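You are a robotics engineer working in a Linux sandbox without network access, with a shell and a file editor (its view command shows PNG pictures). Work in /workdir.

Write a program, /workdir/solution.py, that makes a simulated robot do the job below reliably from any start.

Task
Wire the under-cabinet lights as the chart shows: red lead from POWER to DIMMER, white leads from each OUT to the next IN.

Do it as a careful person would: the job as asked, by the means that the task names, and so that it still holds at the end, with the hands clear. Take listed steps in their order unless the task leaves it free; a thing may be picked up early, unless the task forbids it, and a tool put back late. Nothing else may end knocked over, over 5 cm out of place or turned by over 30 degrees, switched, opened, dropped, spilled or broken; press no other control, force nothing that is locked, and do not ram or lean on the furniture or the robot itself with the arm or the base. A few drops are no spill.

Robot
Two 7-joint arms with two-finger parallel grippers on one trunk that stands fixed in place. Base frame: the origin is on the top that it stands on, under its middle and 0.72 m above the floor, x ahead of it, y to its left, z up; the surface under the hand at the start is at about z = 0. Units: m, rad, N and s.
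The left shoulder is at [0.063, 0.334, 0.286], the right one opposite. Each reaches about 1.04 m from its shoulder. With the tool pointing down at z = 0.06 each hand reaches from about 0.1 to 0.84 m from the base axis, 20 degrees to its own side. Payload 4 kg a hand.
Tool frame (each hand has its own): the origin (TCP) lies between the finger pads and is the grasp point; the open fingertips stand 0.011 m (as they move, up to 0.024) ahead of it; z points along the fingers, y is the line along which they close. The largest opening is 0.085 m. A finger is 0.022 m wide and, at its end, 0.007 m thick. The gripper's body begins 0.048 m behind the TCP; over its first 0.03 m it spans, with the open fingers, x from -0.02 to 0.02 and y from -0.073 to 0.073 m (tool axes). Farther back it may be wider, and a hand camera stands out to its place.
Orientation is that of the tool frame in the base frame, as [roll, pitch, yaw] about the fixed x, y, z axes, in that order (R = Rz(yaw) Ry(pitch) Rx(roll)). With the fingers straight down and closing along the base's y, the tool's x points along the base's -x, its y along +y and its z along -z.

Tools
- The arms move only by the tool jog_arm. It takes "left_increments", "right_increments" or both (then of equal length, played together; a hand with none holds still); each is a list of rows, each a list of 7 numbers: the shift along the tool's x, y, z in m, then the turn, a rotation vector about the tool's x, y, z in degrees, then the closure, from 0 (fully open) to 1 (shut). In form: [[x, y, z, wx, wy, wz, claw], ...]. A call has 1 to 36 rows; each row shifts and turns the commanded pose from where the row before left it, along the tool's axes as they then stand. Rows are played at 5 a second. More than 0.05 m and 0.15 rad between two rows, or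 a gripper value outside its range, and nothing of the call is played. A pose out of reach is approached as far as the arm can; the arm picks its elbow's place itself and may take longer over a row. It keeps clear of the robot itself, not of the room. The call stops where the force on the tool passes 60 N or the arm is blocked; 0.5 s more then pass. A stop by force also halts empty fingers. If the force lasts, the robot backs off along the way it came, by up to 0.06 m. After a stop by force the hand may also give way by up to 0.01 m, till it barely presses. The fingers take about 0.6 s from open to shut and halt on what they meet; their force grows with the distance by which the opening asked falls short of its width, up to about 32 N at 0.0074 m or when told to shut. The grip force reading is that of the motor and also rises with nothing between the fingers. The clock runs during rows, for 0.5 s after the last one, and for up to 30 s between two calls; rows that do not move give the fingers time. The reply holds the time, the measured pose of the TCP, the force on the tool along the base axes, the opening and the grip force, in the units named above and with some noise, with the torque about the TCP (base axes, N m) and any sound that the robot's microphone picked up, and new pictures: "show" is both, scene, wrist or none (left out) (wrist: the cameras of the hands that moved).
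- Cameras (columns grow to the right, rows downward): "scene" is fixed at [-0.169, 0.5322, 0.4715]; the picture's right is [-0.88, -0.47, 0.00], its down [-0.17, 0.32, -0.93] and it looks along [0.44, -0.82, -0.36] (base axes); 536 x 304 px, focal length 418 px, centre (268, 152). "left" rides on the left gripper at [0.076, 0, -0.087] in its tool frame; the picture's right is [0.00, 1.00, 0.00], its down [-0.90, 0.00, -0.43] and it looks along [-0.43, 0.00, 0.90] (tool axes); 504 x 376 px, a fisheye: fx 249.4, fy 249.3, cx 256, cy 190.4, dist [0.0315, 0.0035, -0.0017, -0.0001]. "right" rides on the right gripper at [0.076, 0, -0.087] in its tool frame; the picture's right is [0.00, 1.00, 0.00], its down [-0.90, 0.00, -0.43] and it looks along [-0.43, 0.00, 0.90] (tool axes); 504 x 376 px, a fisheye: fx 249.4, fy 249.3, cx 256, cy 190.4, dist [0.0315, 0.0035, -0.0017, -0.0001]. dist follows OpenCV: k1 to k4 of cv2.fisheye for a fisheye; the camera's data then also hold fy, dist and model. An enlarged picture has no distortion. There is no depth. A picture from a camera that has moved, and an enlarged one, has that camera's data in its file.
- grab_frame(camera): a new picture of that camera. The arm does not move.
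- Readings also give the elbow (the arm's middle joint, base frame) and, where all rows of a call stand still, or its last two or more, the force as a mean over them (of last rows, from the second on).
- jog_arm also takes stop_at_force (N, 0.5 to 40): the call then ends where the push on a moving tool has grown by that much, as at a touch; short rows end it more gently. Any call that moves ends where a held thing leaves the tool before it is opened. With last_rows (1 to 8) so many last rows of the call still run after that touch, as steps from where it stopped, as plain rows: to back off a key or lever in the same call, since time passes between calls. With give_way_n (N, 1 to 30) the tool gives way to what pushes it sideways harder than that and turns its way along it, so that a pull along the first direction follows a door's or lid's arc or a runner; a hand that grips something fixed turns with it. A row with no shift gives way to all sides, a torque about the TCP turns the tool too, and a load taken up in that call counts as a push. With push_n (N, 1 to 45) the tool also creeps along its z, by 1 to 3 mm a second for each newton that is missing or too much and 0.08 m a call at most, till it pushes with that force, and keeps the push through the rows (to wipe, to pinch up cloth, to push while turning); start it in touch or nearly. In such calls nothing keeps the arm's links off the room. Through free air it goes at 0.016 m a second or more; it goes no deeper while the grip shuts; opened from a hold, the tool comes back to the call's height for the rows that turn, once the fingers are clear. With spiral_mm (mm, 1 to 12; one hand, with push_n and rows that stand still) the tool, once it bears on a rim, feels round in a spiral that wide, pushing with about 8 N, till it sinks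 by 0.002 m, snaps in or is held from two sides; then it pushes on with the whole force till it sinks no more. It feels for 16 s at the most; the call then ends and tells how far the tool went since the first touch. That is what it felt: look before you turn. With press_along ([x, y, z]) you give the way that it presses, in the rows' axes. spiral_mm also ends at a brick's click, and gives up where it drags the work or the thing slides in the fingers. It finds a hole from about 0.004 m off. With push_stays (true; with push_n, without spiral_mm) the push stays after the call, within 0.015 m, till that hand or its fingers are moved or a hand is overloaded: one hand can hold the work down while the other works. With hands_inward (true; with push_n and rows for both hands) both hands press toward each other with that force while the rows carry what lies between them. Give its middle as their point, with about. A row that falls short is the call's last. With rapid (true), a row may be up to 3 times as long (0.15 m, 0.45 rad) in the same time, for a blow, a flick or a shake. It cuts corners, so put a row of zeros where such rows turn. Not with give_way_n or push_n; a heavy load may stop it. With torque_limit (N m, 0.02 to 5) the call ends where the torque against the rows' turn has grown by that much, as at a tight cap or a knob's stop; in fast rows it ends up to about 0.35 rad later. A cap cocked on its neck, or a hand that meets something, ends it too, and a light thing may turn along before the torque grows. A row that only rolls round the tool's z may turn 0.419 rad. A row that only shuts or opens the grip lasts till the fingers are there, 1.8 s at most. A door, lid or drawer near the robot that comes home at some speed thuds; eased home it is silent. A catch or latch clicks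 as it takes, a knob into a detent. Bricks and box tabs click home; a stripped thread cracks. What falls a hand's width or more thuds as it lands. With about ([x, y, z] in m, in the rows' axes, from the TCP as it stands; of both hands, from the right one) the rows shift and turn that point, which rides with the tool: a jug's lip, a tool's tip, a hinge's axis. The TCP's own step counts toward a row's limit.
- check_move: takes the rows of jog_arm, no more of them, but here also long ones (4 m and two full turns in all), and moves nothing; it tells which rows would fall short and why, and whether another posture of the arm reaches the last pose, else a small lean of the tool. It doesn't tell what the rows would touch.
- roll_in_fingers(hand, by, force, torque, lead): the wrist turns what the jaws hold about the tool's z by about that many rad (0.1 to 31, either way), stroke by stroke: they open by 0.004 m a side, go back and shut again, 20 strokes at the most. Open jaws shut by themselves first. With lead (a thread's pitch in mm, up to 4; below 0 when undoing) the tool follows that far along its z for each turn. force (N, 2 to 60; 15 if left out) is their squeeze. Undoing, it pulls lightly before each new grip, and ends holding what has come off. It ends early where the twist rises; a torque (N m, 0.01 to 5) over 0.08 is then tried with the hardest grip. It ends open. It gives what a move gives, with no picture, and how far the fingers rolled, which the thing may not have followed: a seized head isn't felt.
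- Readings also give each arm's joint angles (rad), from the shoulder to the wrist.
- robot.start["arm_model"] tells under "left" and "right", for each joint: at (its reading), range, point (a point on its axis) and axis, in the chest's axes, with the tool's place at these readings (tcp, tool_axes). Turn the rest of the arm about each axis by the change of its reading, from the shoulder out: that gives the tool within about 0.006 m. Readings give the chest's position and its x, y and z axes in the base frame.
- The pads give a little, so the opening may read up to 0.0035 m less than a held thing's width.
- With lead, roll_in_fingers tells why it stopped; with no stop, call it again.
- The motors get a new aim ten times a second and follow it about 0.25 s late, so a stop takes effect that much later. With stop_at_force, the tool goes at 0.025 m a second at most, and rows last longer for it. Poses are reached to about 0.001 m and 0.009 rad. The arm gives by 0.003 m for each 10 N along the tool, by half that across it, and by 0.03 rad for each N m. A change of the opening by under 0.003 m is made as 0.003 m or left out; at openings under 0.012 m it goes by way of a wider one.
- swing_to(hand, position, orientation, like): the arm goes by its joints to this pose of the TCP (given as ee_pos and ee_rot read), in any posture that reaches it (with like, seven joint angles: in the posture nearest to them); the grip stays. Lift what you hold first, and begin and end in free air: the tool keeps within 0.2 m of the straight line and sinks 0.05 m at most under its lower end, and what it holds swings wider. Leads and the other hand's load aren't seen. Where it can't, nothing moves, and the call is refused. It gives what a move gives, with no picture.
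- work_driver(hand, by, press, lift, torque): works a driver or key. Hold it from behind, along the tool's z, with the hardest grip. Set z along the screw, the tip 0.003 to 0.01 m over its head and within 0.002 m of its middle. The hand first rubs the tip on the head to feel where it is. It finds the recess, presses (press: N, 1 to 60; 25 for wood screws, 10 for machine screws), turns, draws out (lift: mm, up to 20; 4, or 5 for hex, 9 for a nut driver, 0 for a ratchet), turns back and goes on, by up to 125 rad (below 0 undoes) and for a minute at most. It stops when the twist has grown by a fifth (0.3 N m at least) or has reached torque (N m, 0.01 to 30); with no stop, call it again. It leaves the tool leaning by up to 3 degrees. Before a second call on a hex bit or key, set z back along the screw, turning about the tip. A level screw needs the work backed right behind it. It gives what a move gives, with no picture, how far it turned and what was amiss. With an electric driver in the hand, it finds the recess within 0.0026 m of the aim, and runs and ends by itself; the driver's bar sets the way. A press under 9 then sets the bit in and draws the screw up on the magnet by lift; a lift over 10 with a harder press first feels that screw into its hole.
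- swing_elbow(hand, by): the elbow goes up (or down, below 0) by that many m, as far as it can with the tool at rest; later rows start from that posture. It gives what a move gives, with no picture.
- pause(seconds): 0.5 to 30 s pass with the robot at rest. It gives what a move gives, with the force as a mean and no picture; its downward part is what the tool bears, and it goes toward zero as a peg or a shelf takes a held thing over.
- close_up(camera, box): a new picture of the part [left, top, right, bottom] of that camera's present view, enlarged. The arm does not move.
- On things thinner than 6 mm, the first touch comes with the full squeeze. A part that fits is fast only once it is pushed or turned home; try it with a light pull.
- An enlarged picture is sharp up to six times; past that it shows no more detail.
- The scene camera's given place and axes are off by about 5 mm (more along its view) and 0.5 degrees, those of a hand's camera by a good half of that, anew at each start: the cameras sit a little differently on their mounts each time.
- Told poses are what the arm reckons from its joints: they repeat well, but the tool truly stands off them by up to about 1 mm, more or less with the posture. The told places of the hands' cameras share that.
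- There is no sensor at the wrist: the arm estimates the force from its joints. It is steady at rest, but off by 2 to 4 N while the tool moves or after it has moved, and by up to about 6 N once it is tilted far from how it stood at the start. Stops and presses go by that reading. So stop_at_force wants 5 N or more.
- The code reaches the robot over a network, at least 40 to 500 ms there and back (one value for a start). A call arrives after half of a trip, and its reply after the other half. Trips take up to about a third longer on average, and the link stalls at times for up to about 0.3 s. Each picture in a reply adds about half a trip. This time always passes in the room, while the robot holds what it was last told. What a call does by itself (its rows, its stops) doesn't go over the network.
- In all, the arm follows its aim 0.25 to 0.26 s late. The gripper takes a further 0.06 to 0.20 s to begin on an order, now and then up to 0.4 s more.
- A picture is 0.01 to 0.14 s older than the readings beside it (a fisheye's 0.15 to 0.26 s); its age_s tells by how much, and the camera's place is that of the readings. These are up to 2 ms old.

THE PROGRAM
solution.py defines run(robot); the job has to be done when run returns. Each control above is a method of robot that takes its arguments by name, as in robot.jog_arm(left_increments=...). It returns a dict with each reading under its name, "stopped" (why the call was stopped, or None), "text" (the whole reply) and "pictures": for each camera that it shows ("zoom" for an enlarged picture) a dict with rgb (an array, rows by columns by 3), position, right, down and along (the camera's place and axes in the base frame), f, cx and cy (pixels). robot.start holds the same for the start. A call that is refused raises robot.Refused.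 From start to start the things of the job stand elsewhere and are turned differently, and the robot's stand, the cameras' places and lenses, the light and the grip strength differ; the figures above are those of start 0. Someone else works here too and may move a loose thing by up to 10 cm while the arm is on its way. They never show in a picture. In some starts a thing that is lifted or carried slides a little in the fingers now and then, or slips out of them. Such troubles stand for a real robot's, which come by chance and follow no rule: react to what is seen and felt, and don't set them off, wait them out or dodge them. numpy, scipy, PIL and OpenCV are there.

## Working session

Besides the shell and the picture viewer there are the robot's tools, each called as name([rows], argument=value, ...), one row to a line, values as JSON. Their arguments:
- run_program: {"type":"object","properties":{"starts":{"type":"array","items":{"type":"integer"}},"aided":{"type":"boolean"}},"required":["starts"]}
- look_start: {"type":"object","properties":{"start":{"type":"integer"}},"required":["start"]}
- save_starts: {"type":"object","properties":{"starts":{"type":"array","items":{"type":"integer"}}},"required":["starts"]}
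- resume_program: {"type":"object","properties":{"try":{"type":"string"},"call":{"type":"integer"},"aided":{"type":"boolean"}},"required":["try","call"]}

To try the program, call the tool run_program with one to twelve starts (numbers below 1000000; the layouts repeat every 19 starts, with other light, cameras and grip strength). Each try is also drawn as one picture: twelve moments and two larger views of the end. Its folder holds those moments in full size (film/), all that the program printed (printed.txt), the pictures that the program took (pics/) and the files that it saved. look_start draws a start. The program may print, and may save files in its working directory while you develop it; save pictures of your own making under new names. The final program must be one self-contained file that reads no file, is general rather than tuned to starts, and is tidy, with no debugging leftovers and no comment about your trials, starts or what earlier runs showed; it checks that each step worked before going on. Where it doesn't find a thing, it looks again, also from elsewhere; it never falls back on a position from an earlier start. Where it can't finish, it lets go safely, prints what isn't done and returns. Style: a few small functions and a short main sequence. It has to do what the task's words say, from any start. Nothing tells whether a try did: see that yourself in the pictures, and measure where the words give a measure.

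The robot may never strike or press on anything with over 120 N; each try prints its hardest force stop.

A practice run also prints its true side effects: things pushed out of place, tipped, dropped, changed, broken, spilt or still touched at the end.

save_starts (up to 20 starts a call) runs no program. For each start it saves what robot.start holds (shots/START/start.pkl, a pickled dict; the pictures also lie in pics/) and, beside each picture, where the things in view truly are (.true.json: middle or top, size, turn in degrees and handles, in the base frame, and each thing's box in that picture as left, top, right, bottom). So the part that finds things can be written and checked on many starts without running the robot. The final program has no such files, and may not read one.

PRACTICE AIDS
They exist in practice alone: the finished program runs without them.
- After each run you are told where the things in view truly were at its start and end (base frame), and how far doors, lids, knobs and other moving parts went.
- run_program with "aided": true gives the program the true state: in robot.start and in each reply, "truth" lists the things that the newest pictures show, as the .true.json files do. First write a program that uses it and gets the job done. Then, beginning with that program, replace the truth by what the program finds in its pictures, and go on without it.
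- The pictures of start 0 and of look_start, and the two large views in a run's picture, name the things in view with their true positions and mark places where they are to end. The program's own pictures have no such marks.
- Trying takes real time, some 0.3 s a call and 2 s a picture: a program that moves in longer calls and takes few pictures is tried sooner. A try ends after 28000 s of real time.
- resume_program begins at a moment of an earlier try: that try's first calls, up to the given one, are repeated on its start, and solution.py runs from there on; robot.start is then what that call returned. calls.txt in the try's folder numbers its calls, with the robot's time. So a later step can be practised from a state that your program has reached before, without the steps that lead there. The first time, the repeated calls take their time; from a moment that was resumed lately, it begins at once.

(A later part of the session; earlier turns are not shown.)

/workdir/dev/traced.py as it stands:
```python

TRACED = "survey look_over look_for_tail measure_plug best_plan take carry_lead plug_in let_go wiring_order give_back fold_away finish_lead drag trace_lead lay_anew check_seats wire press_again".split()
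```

View /workdir/dev/s.png

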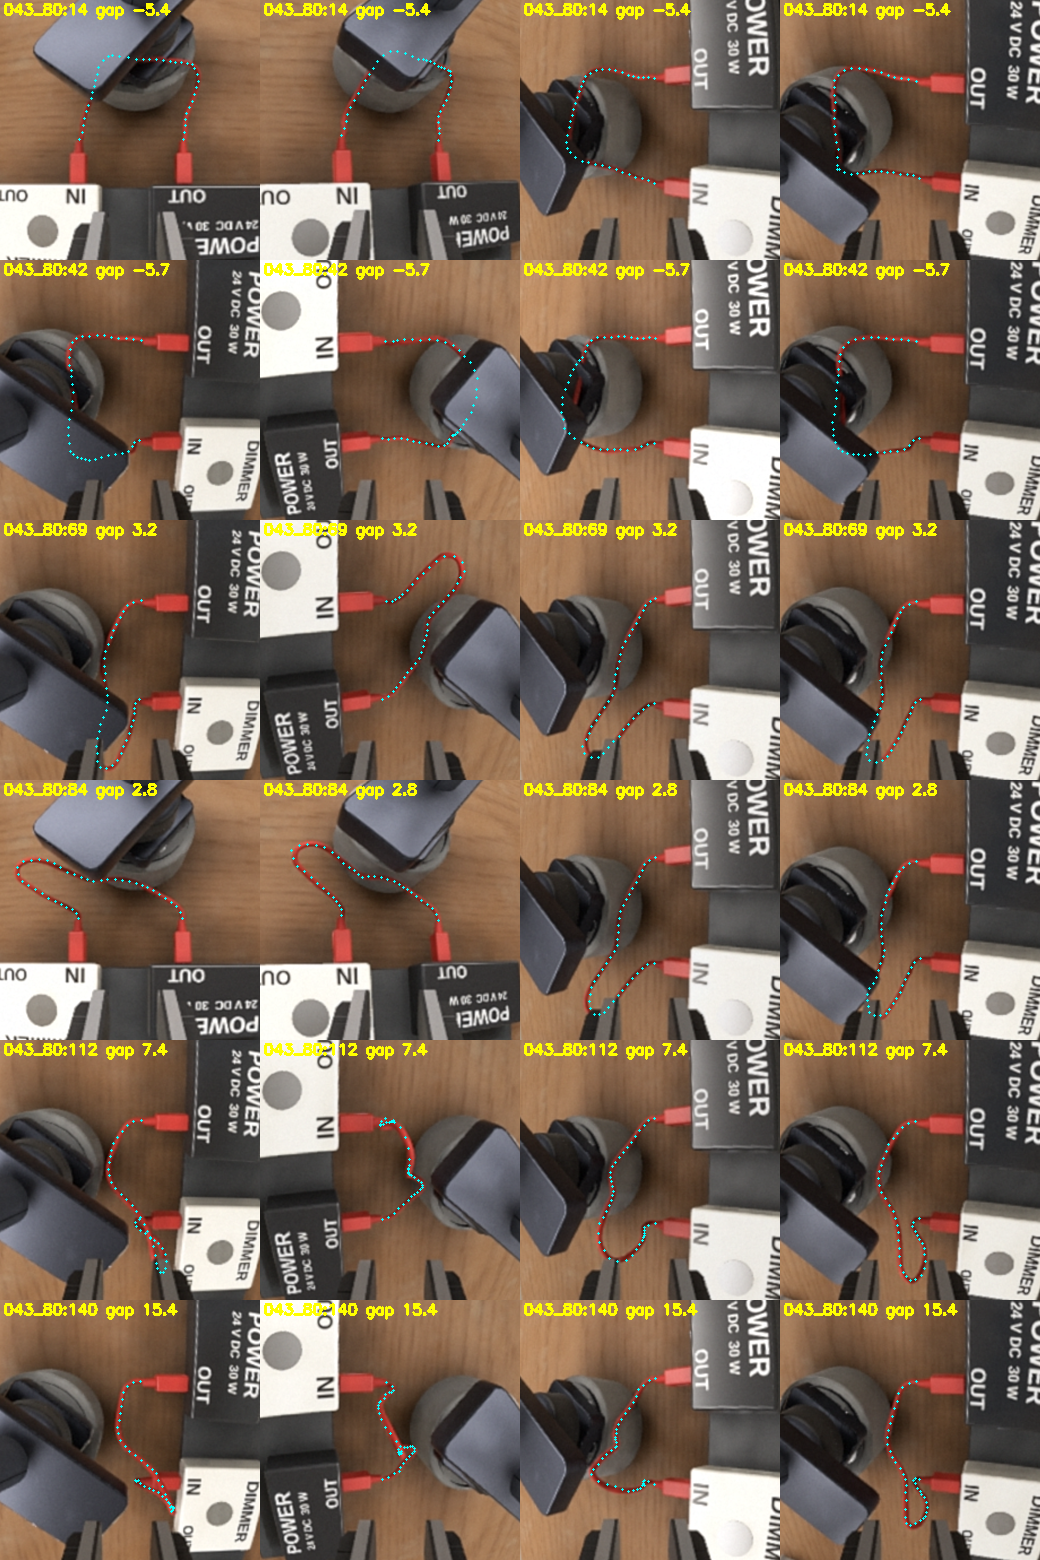

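```bash
cd /workdir && ls && wc -l src/*.py && cat dev/build.sh
```

```text
dev
pics
runs
shots
solution.py
src
start0
   72 src/a_head.py
   30 src/b_model.py
  239 src/c_view.py
  162 src/d_body.py
  287 src/e_plan.py
  241 src/f_robot.py
  551 src/g_job.py
 1582 total
#!/bin/bash
# build.sh [final]
cd /workdir
cat src/*.py > solution.py
if [ "$1" != final ]; then cat dev/traced.py dev/trace.py >> solution.py; [ -n "$1" ] && cat "$1" >> solution.py; fi
python -c "compile(open('/workdir/solution.py').read(),'s','exec')" && wc -l solution.py
```

```bash
cd /workdir && cat src/a_head.py src/b_model.py src/c_view.py
```

```text
"""Wire the under-cabinet lights: red lead POWER -> DIMMER, white leads from each OUT to the next IN.

Poses are 4 x 4 matrices in the base frame.
Rail frame: origin on the table under the middle of the dimmer's front, x toward light 3, y into the sockets.
Plug frame: origin in the middle of its body, x toward the pin, z up when it lies flat.
Chart frame: origin in the middle of its front foot, x along the foot, y toward its back.
"""
import itertools
from dataclasses import dataclass

import cv2
import numpy as np
from scipy import ndimage
from scipy.optimize import least_squares
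from scipy.spatial.distance import cdist
from scipy.spatial.transform import Rotation

HANDS = ("left", "right")

# ---------------------------------------------------------------- geometry


def pose(position=(0, 0, 0), turn=(0, 0, 0)):
    """A pose from a position and a rotation vector."""
    out = np.eye(4)
    out[:3, :3] = Rotation.from_rotvec(turn).as_matrix()
    out[:3, 3] = position
    return out


def flat_pose(x, y, z, yaw):
    return pose((x, y, z), (0, 0, yaw))


def unpose(t):
    """The position and rotation vector of a pose, as six numbers."""
    return np.r_[t[:3, 3], Rotation.from_matrix(t[:3, :3]).as_rotvec()]


def inverse(t):
    return np.linalg.inv(t)


def apply(t, points):
    return np.asarray(points, float) @ t[:3, :3].T + t[:3, 3]


def heading(t):
    return np.arctan2(t[..., 1, 0], t[..., 0, 0])


def wrap(angle):
    return (angle + np.pi) % (2 * np.pi) - np.pi


def length(v):
    return np.sqrt(np.einsum("...i,...i", v, v))


def unit(v):
    return v / np.maximum(length(v), 1e-12)[..., None]


def corners(low, high):
    return np.array(list(itertools.product(*zip(low, high))), float)


def rounded(low, high, radius):
    """A convex part: a box with rounded edges, as inner corners and a radius."""
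    return corners(np.add(low, radius), np.subtract(high, radius)), radius


# ---------------------------------------------------------------- the things of the job

PITCH = 0.135
MODULES = [((k * PITCH - 0.044, 0, 0.012), (k * PITCH + 0.044, 0.08, 0.038)) for k in range(4)]
MODULE_PARTS = [rounded(low, high, 0.002) for low, high in MODULES]
RAIL_BOXES = MODULES + [((-0.198, 0, 0.012), (-0.086, 0.062, 0.042)), ((-0.223, 0, 0), (0.493, 0.086, 0.012)),
                        ((0.1, 0.018, 0.03), (0.44, 0.078, 0.044))]
BENCH = ((-0.51, -0.335), (0.79, 0.545))  # in the frame of the rail that is screwed to it; the wall is at its back
CHART_WIDTH, CHART_LEAN, CHART_DEPTH, CHART_HEIGHT = 0.42, 0.143, 0.193, 0.265

SOCKET_HEIGHT = 0.0254
SOCKETS = {"POWER OUT": -0.113, "DIMMER IN": -0.027, "DIMMER OUT": 0.027, "1 IN": 0.108, "1 OUT": 0.162,
           "2 IN": 0.243, "2 OUT": 0.297, "3 IN": 0.378}
WIRING = [("red", "POWER OUT", "DIMMER IN"), ("white", "DIMMER OUT", "1 IN"), ("white", "1 OUT", "2 IN"),
          ("white", "2 OUT", "3 IN")]

PLUG_HALF, PLUG_FRONT, PIN, PLUG_TAIL, CABLE = 0.0065, 0.0129, 0.0093, -0.0245, 0.228
PLUG_PARTS = [rounded((-PLUG_FRONT, -PLUG_HALF, -PLUG_HALF), (PLUG_FRONT, PLUG_HALF, PLUG_HALF), 0.0015)]


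def seat(rail, socket, roll=0.0):
    """The pose of a plug that is home in a socket, rolled about its pin."""
    return rail @ flat_pose(SOCKETS[socket], -PLUG_FRONT, SOCKET_HEIGHT, np.pi / 2) @ pose(turn=(roll, 0, 0))




def anchor_of(rail, socket):
    """Where the cable leaves the plug that is home in a socket."""
    return apply(seat(rail, socket), (PLUG_TAIL, 0, 0))
# ---------------------------------------------------------------- pictures


class View:
    """A picture, its camera's pose and lens, and the pose and opening of the hand that took it."""

    def __init__(self, picture, tool, width, correction, table=None):
        self.rgb = picture["rgb"].astype(np.float32)
        told = np.eye(4)
        told[:3] = np.column_stack([picture[key] for key in ("right", "down", "along", "position")])
        self.tool, self.width = tool, width
        self.shift = tool @ correction @ inverse(tool)
        self.camera = self.shift @ told
        self.eye = self.camera[:3, 3]
        self.focal = np.array([picture["f"], picture.get("fy", picture["f"])])
        self.centre = np.array([picture["cx"], picture["cy"]])
        self.fisheye = picture["dist"] if picture.get("model") == "fisheye" else None
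        self.table = table_colour(self) if table is None else table
        red, green, blue = np.moveaxis(np.log(self.rgb + 8) - self.table, 2, 0)
        self.tint = {"white": np.clip(np.minimum(blue, 1.5 * green + 0.3) / 0.9, 0, 1),
                     "red": np.clip((red - green) / 0.7, 0, 1) * (red > -0.6)}
        self.edges = {"white": self.rgb[..., 2].copy(), "red": 100 * np.maximum(red - green, 0) * np.minimum(np.exp(red + 0.7), 1)}

    def project(self, points):
        local = (points - self.eye) @ self.camera[:3, :3]
        if self.fisheye is None:
            return local[..., :2] / np.maximum(local[..., 2:], 1e-4) * self.focal + self.centre
        angle = np.arctan2(length(local[..., :2]), local[..., 2])
        bent = angle * (1 + angle ** 2 * np.polyval(self.fisheye[::-1], angle ** 2))
        return unit(local[..., :2]) * bent[..., None] * self.focal + self.centre

    def sample(self, image, points):
        """The image's values at a 2-D array of points in space."""
        return cv2.remap(image, self.project(points).astype(np.float32), None, cv2.INTER_LINEAR,
                         borderMode=cv2.BORDER_REPLICATE)

    def shows(self, points):
        """Which points lie within the picture and are not behind the camera's own gripper."""
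        pixel = self.project(points)
        seen = np.all((pixel > 2) & (pixel < np.subtract(self.rgb.shape[1::-1], 3)), axis=-1)
        if self.fisheye is not None:
            seen &= length(pixel - self.centre) < 262
        eye, local = apply(inverse(self.tool), self.eye), apply(inverse(self.tool), points)
        for x in (-0.012, 0.0, 0.012, 0.021):
            share = (eye[0] - x) / np.maximum(eye[0] - local[..., 0], 1e-6)
            y, z = (eye[k] + share * (local[..., k] - eye[k]) for k in (1, 2))
            out = np.abs(y) - self.width / 2
            tip = finger_tip(self.width)
            finger = (x < 0.02) & (z < tip + 0.002) & (out > -0.001) & (out < 0.016)
            linkage = (z < tip - 0.034) & (out > -0.003 + 0.9 * (z - tip + 0.04)) & (np.abs(y) < 0.08)
            seen &= ~((share < 1) & (finger | linkage))
        return seen


def finger_tip(width):
    """How far the fingertips stand ahead of the tool's origin at this opening."""
    return 0.024 - 0.013 * (width / 0.085) ** 2


class Grid:
    """Evenly spaced points on a level plane; rows run along the frame's y, columns along its x."""

    def __init__(self, frame, low, high, step, z):
        self.frame, self.low, self.step, self.z = frame, np.array(low), step, z
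        columns, rows = np.meshgrid(*(np.arange(int((b - a) / step)) for a, b in zip(low, high)))
        self.points = self.place(np.dstack([columns, rows]))

    def place(self, cells):
        flat = self.low + np.asarray(cells) * self.step
        return apply(self.frame, np.concatenate([flat, np.full_like(flat[..., :1], self.z)], axis=-1))


def table_colour(view):
    """The logarithm of the commonest warm colour under the camera."""
    around = Grid(flat_pose(*view.eye[:2], 0, 0), (-1, -1), (1, 1), 0.03, 0).points
    around = view.eye * (1, 1, 0) + (around - view.eye * (1, 1, 0)) * min(0.4, 1.5 * view.eye[2])
    seen = view.shows(around)
    logs = np.log((view.sample(view.rgb, around)[seen] if seen.sum() > 50 else view.rgb[::8, ::8].reshape(-1, 3)) + 8)
    near = length(logs[:, None] - logs[None, ::5]) < 0.15
    warm = logs[:, 0] - logs[:, 2] >= np.percentile(logs[:, 0] - logs[:, 2], 60)
    return np.median(logs[near[:, np.argmax(near[warm].sum(0))]], axis=0).astype(np.float32)


def overhead(views, colour, grid):
    """From -1 to 1, whether the views show that colour at the grid's points; 0 where none shows the point."""
    seen = np.array([view.shows(grid.points) for view in views])
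    layers = np.array([2 * view.sample(view.tint[colour], grid.points) - 1 for view in views])
    return ((seen * layers).sum(0) / np.maximum(seen.sum(0), 1)).astype(np.float32)


def match_pattern(image, grid, pattern, reach, yaws, count=1):
    """The best (score, level pose) pairs at which pattern(x, y), with weights from -1 to 1, matches an image."""
    cells = int(reach / grid.step)
    x, y = np.meshgrid(*[np.arange(-cells, cells + 1) * grid.step] * 2)
    best, best_yaw = np.full(image.shape, -1.0), np.zeros(image.shape)
    for yaw in yaws:
        weights = pattern(x * np.cos(yaw) + y * np.sin(yaw), y * np.cos(yaw) - x * np.sin(yaw)).astype(np.float32)
        score = cv2.filter2D(image, -1, weights / np.abs(weights).sum(), borderType=cv2.BORDER_CONSTANT)
        best_yaw[score > best] = yaw
        best = np.maximum(best, score)
    rows, columns = np.nonzero(best == ndimage.maximum_filter(best, int(0.6 * cells) * 2 + 1))
    peaks = sorted(zip(best[rows, columns], rows, columns), reverse=True)[:count]
    return [(score, flat_pose(*grid.place((column, row))[:2], 0, best_yaw[row, column] + heading(grid.frame)))
            for score, row, column in peaks]


def outline(parts, eye, spacing):
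    """Points on the silhouette of convex parts as seen from eye, and the outward normals there."""
    points, normals = [], []
    for vertices, radius in parts:
        along = unit(vertices.mean(0) - eye)
        across = np.linalg.svd(along[None])[2][1:]
        flat = (vertices - eye) @ across.T / ((vertices - eye) @ along)[:, None]
        hull = vertices[cv2.convexHull((flat * 1e3).astype(np.float32), returnPoints=False)[:, 0]]
        for a, b in zip(hull, np.roll(hull, -1, axis=0)):
            count = int(length(b - a) / spacing + 0.5)
            normal = unit(np.cross(a - eye, b - a))
            normal *= np.sign(normal @ (a - vertices.mean(0)))
            points += [a + (b - a) * (k + 0.5) / count + radius * normal for k in range(count)]
            normals += [normal] * count
    return np.reshape(points, (-1, 3)), np.reshape(normals, (-1, 3))


def edge_offsets(view, colour, parts, place, reach, spacing):
    """For each visible point of a thing's silhouette: how it moves with the thing's pose, how far out from it the
    picture falls most steeply, by which share it falls there, and the size of a pixel."""
    local, outward = outline(parts, apply(inverse(place), view.eye), spacing)
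    points, normals = apply(place, local), outward @ place[:3, :3].T
    pixel = length(points - view.eye) / view.focal[0]
    offsets = np.arange(-30, 31) * np.maximum(0.5 * pixel, reach / 25)[:, None]
    profile = view.sample(view.edges[colour], points[:, None] + offsets[..., None] * normals[:, None])
    fall = -ndimage.gaussian_filter1d(profile, 1.5, axis=1, order=1)
    share = fall / (ndimage.gaussian_filter1d(profile, 2.5, axis=1) + 20)
    peak = np.argmax(share * (np.abs(offsets) <= np.maximum(reach, 2 * pixel)[:, None]), axis=1)
    window = np.maximum(fall, 0) ** 2 * (np.abs(np.arange(61) - peak[:, None] + 0.5) < 4) + 1e-9
    return np.column_stack([outward, np.cross(local, outward), (window * offsets).sum(1) / window.sum(1),
                            4 * share[np.arange(len(peak)), peak], pixel])[view.shows(points)]


def fit_outline(views, colour, parts, guess, leeway, reaches, spacing):
    """Move a thing's pose until its silhouettes lie on the edges in the views.

    leeway holds the standard deviations of the guess along and about the thing's own axes.
    Returns the pose, its information matrix and the share of the visible silhouettes that was matched.
    """
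    found, prior = guess, np.diag(1 / np.square(leeway))
    information, matched = np.zeros((6, 6)), 0.0
    for reach in reaches:
        edges = np.vstack([edge_offsets(view, colour, parts, found, reach, spacing) for view in views])
        if len(edges) < 8:
            return guess, np.zeros((6, 6)), 0.0
        rows, offset, sharp, noise = edges[:, :6], edges[:, 6], edges[:, 7] > 0.12, 0.5 * edges[:, 8] + 1e-4
        moved, change = unpose(inverse(guess) @ found), np.zeros(6)
        for tolerance in reach * np.array([1, 0.5, 0.3, 0.2, 0.15]):
            miss = (offset - rows @ change) / np.maximum(tolerance, noise)
            weight = sharp / (1 + miss ** 2) ** 2 / noise ** 2 / 4
            information = rows.T * weight @ rows
            change = np.linalg.solve(information + prior, rows.T * weight @ offset - prior @ moved)
        found = found @ pose(change[:3], change[3:])
        matched = np.mean(sharp & (np.abs(offset - rows @ change) < 2 * noise))
    return found, information, matched


def fit_plug(views, colour, spot):
    """The pose of the plug seen near a spot, which its lead may hold tilted or off the bench; or None."""
    rise = (views[0].eye - spot[:3, 3]) / (views[0].eye[2] - spot[2, 3])
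    reaches = (0.004, 0.002, 0.001, 0.001)
    flat = fit_outline(views, colour, PLUG_PARTS, spot, (0.005, 0.005, 0.0003, 0.01, 0.01, 0.2), reaches, 0.0012)
    free = max((fit_outline(views, colour, PLUG_PARTS, pose(height * rise) @ spot @ pose(turn=(0, pitch, 0)),
                            (0.005, 0.005, 0.005, 0.2, 0.3, 0.2), reaches, 0.0012)
                for height, pitch in ((0, 0), (0.004, 0.4), (0.004, -0.3), (0.014, 0.4), (0.026, 0.4))),
               key=lambda fit: fit[2])
    if flat[2] > 0.45 and (flat[2] > free[2] or (abs(free[0][2, 0]) < 0.07 and free[0][2, 3] < PLUG_HALF + 0.0025)):
        return flat_pose(*flat[0][:2, 3], PLUG_HALF, heading(flat[0]))
    if free[2] > 0.45:
        return flat_pose(*free[0][:3, 3], heading(free[0])) @ pose(turn=(0, -np.arcsin(free[0][2, 0]), 0))
    return None


def rail_pattern(x, y):
    """Four white tops with darker gaps and borders."""
    x = x + 1.5 * PITCH
    index = np.clip(np.round(x / PITCH), 0, 3)
    beside, behind = np.abs(x - index * PITCH), np.abs(y)
    top = (beside < 0.04) & (behind < 0.037)
    gap = (beside > 0.052) & (beside < 0.12) & (behind < 0.037)
    border = (beside < 0.07) & (behind > 0.047) & (behind < 0.057)
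    return top * 1.0 - gap * 1.0 - border * 0.5


def bare_share(views, grid):
    """The share of a grid's points at which the views show the table's warm colour."""
    logs = np.vstack([np.log(v.sample(v.rgb, grid.points)[v.shows(grid.points)] + 8) - v.table for v in views])
    return np.mean(logs[:, 0] - logs[:, 2] > -0.3) if len(logs) > 100 else 0.4


def find_rail(views):
    """The rail's rough pose, or None; the black power supply marks its first end."""
    grid = Grid(np.eye(4), (-0.3, -0.9), (1.2, 0.9), 0.006, 0.038)
    (score, middle), = match_pattern(overhead(views, "white", grid), grid, rail_pattern, 0.33,
                                     np.radians(np.arange(0, 180, 2)))
    choices = [middle @ flat_pose(0, 0, 0, yaw) @ pose((-1.5 * PITCH, -0.04, 0)) for yaw in (0, np.pi)]
    bare = [bare_share(views, Grid(rail, (-0.19, 0.012), (-0.08, 0.072), 0.004, 0.012)) for rail in choices]
    return choices[int(np.argmin(bare))] if score > 0.55 and min(bare) < min(0.15, max(bare) - 0.12) else None


def chart_pattern(x, y):
    """The chart's front foot: white behind it, table before it and past its ends."""
    along = np.abs(x) - CHART_WIDTH / 2
    sheet = (along < 0) & (y > 0.002) & (y < 0.014)
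    before = (along < 0.04) & (y < -0.002) & (y > -0.014)
    past = (along > 0.006) & (along < 0.04) & (y >= -0.002) & (y < 0.01)
    return sheet * 1.0 - before - past


def find_chart(views, rail):
    """The score and pose of the best place for the chart on the bench behind the rail."""
    grid = Grid(rail, (-0.45, 0.1), (0.75, 0.5), 0.003, 0)
    return match_pattern(overhead(views, "white", grid), grid, chart_pattern, 0.255,
                         np.radians(np.arange(-30, 31)))[0]


def plug_pattern(x, y):
    """A plug's body and tail, with bare table beside them and past the pin."""
    y = np.abs(y)
    body = (np.abs(x) < 0.011) & (y < 0.0055)
    tail = (x < -0.013) & (x > -0.03) & (y < 0.002)
    beside = (np.abs(x) < 0.012) & (y > 0.0105) & (y < 0.0135)
    shoulders = (np.abs(x) > 0.018) & (np.abs(x) < 0.025) & (y > 0.006) & (y < 0.01)
    ahead = (x > 0.026) & (x < 0.033) & (y < 0.006)
    return body + 1.5 * tail - 1.0 * beside - shoulders - ahead


def spot_plugs(view, colour, room, middle, reach):
    """(score, rough pose) of what looks like a plug lying on the bench near a point."""
    grid = Grid(flat_pose(*middle[:2], 0, heading(room.rail)), -np.array(reach), reach, 0.001, PLUG_HALF)
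    found = match_pattern(overhead([view], colour, grid), grid, plug_pattern, 0.035,
                          np.radians(np.arange(0, 360, 7.5)), 12)
    return [(score, plug @ pose((0, 0, PLUG_HALF))) for score, plug in found if score > 0.45]
```

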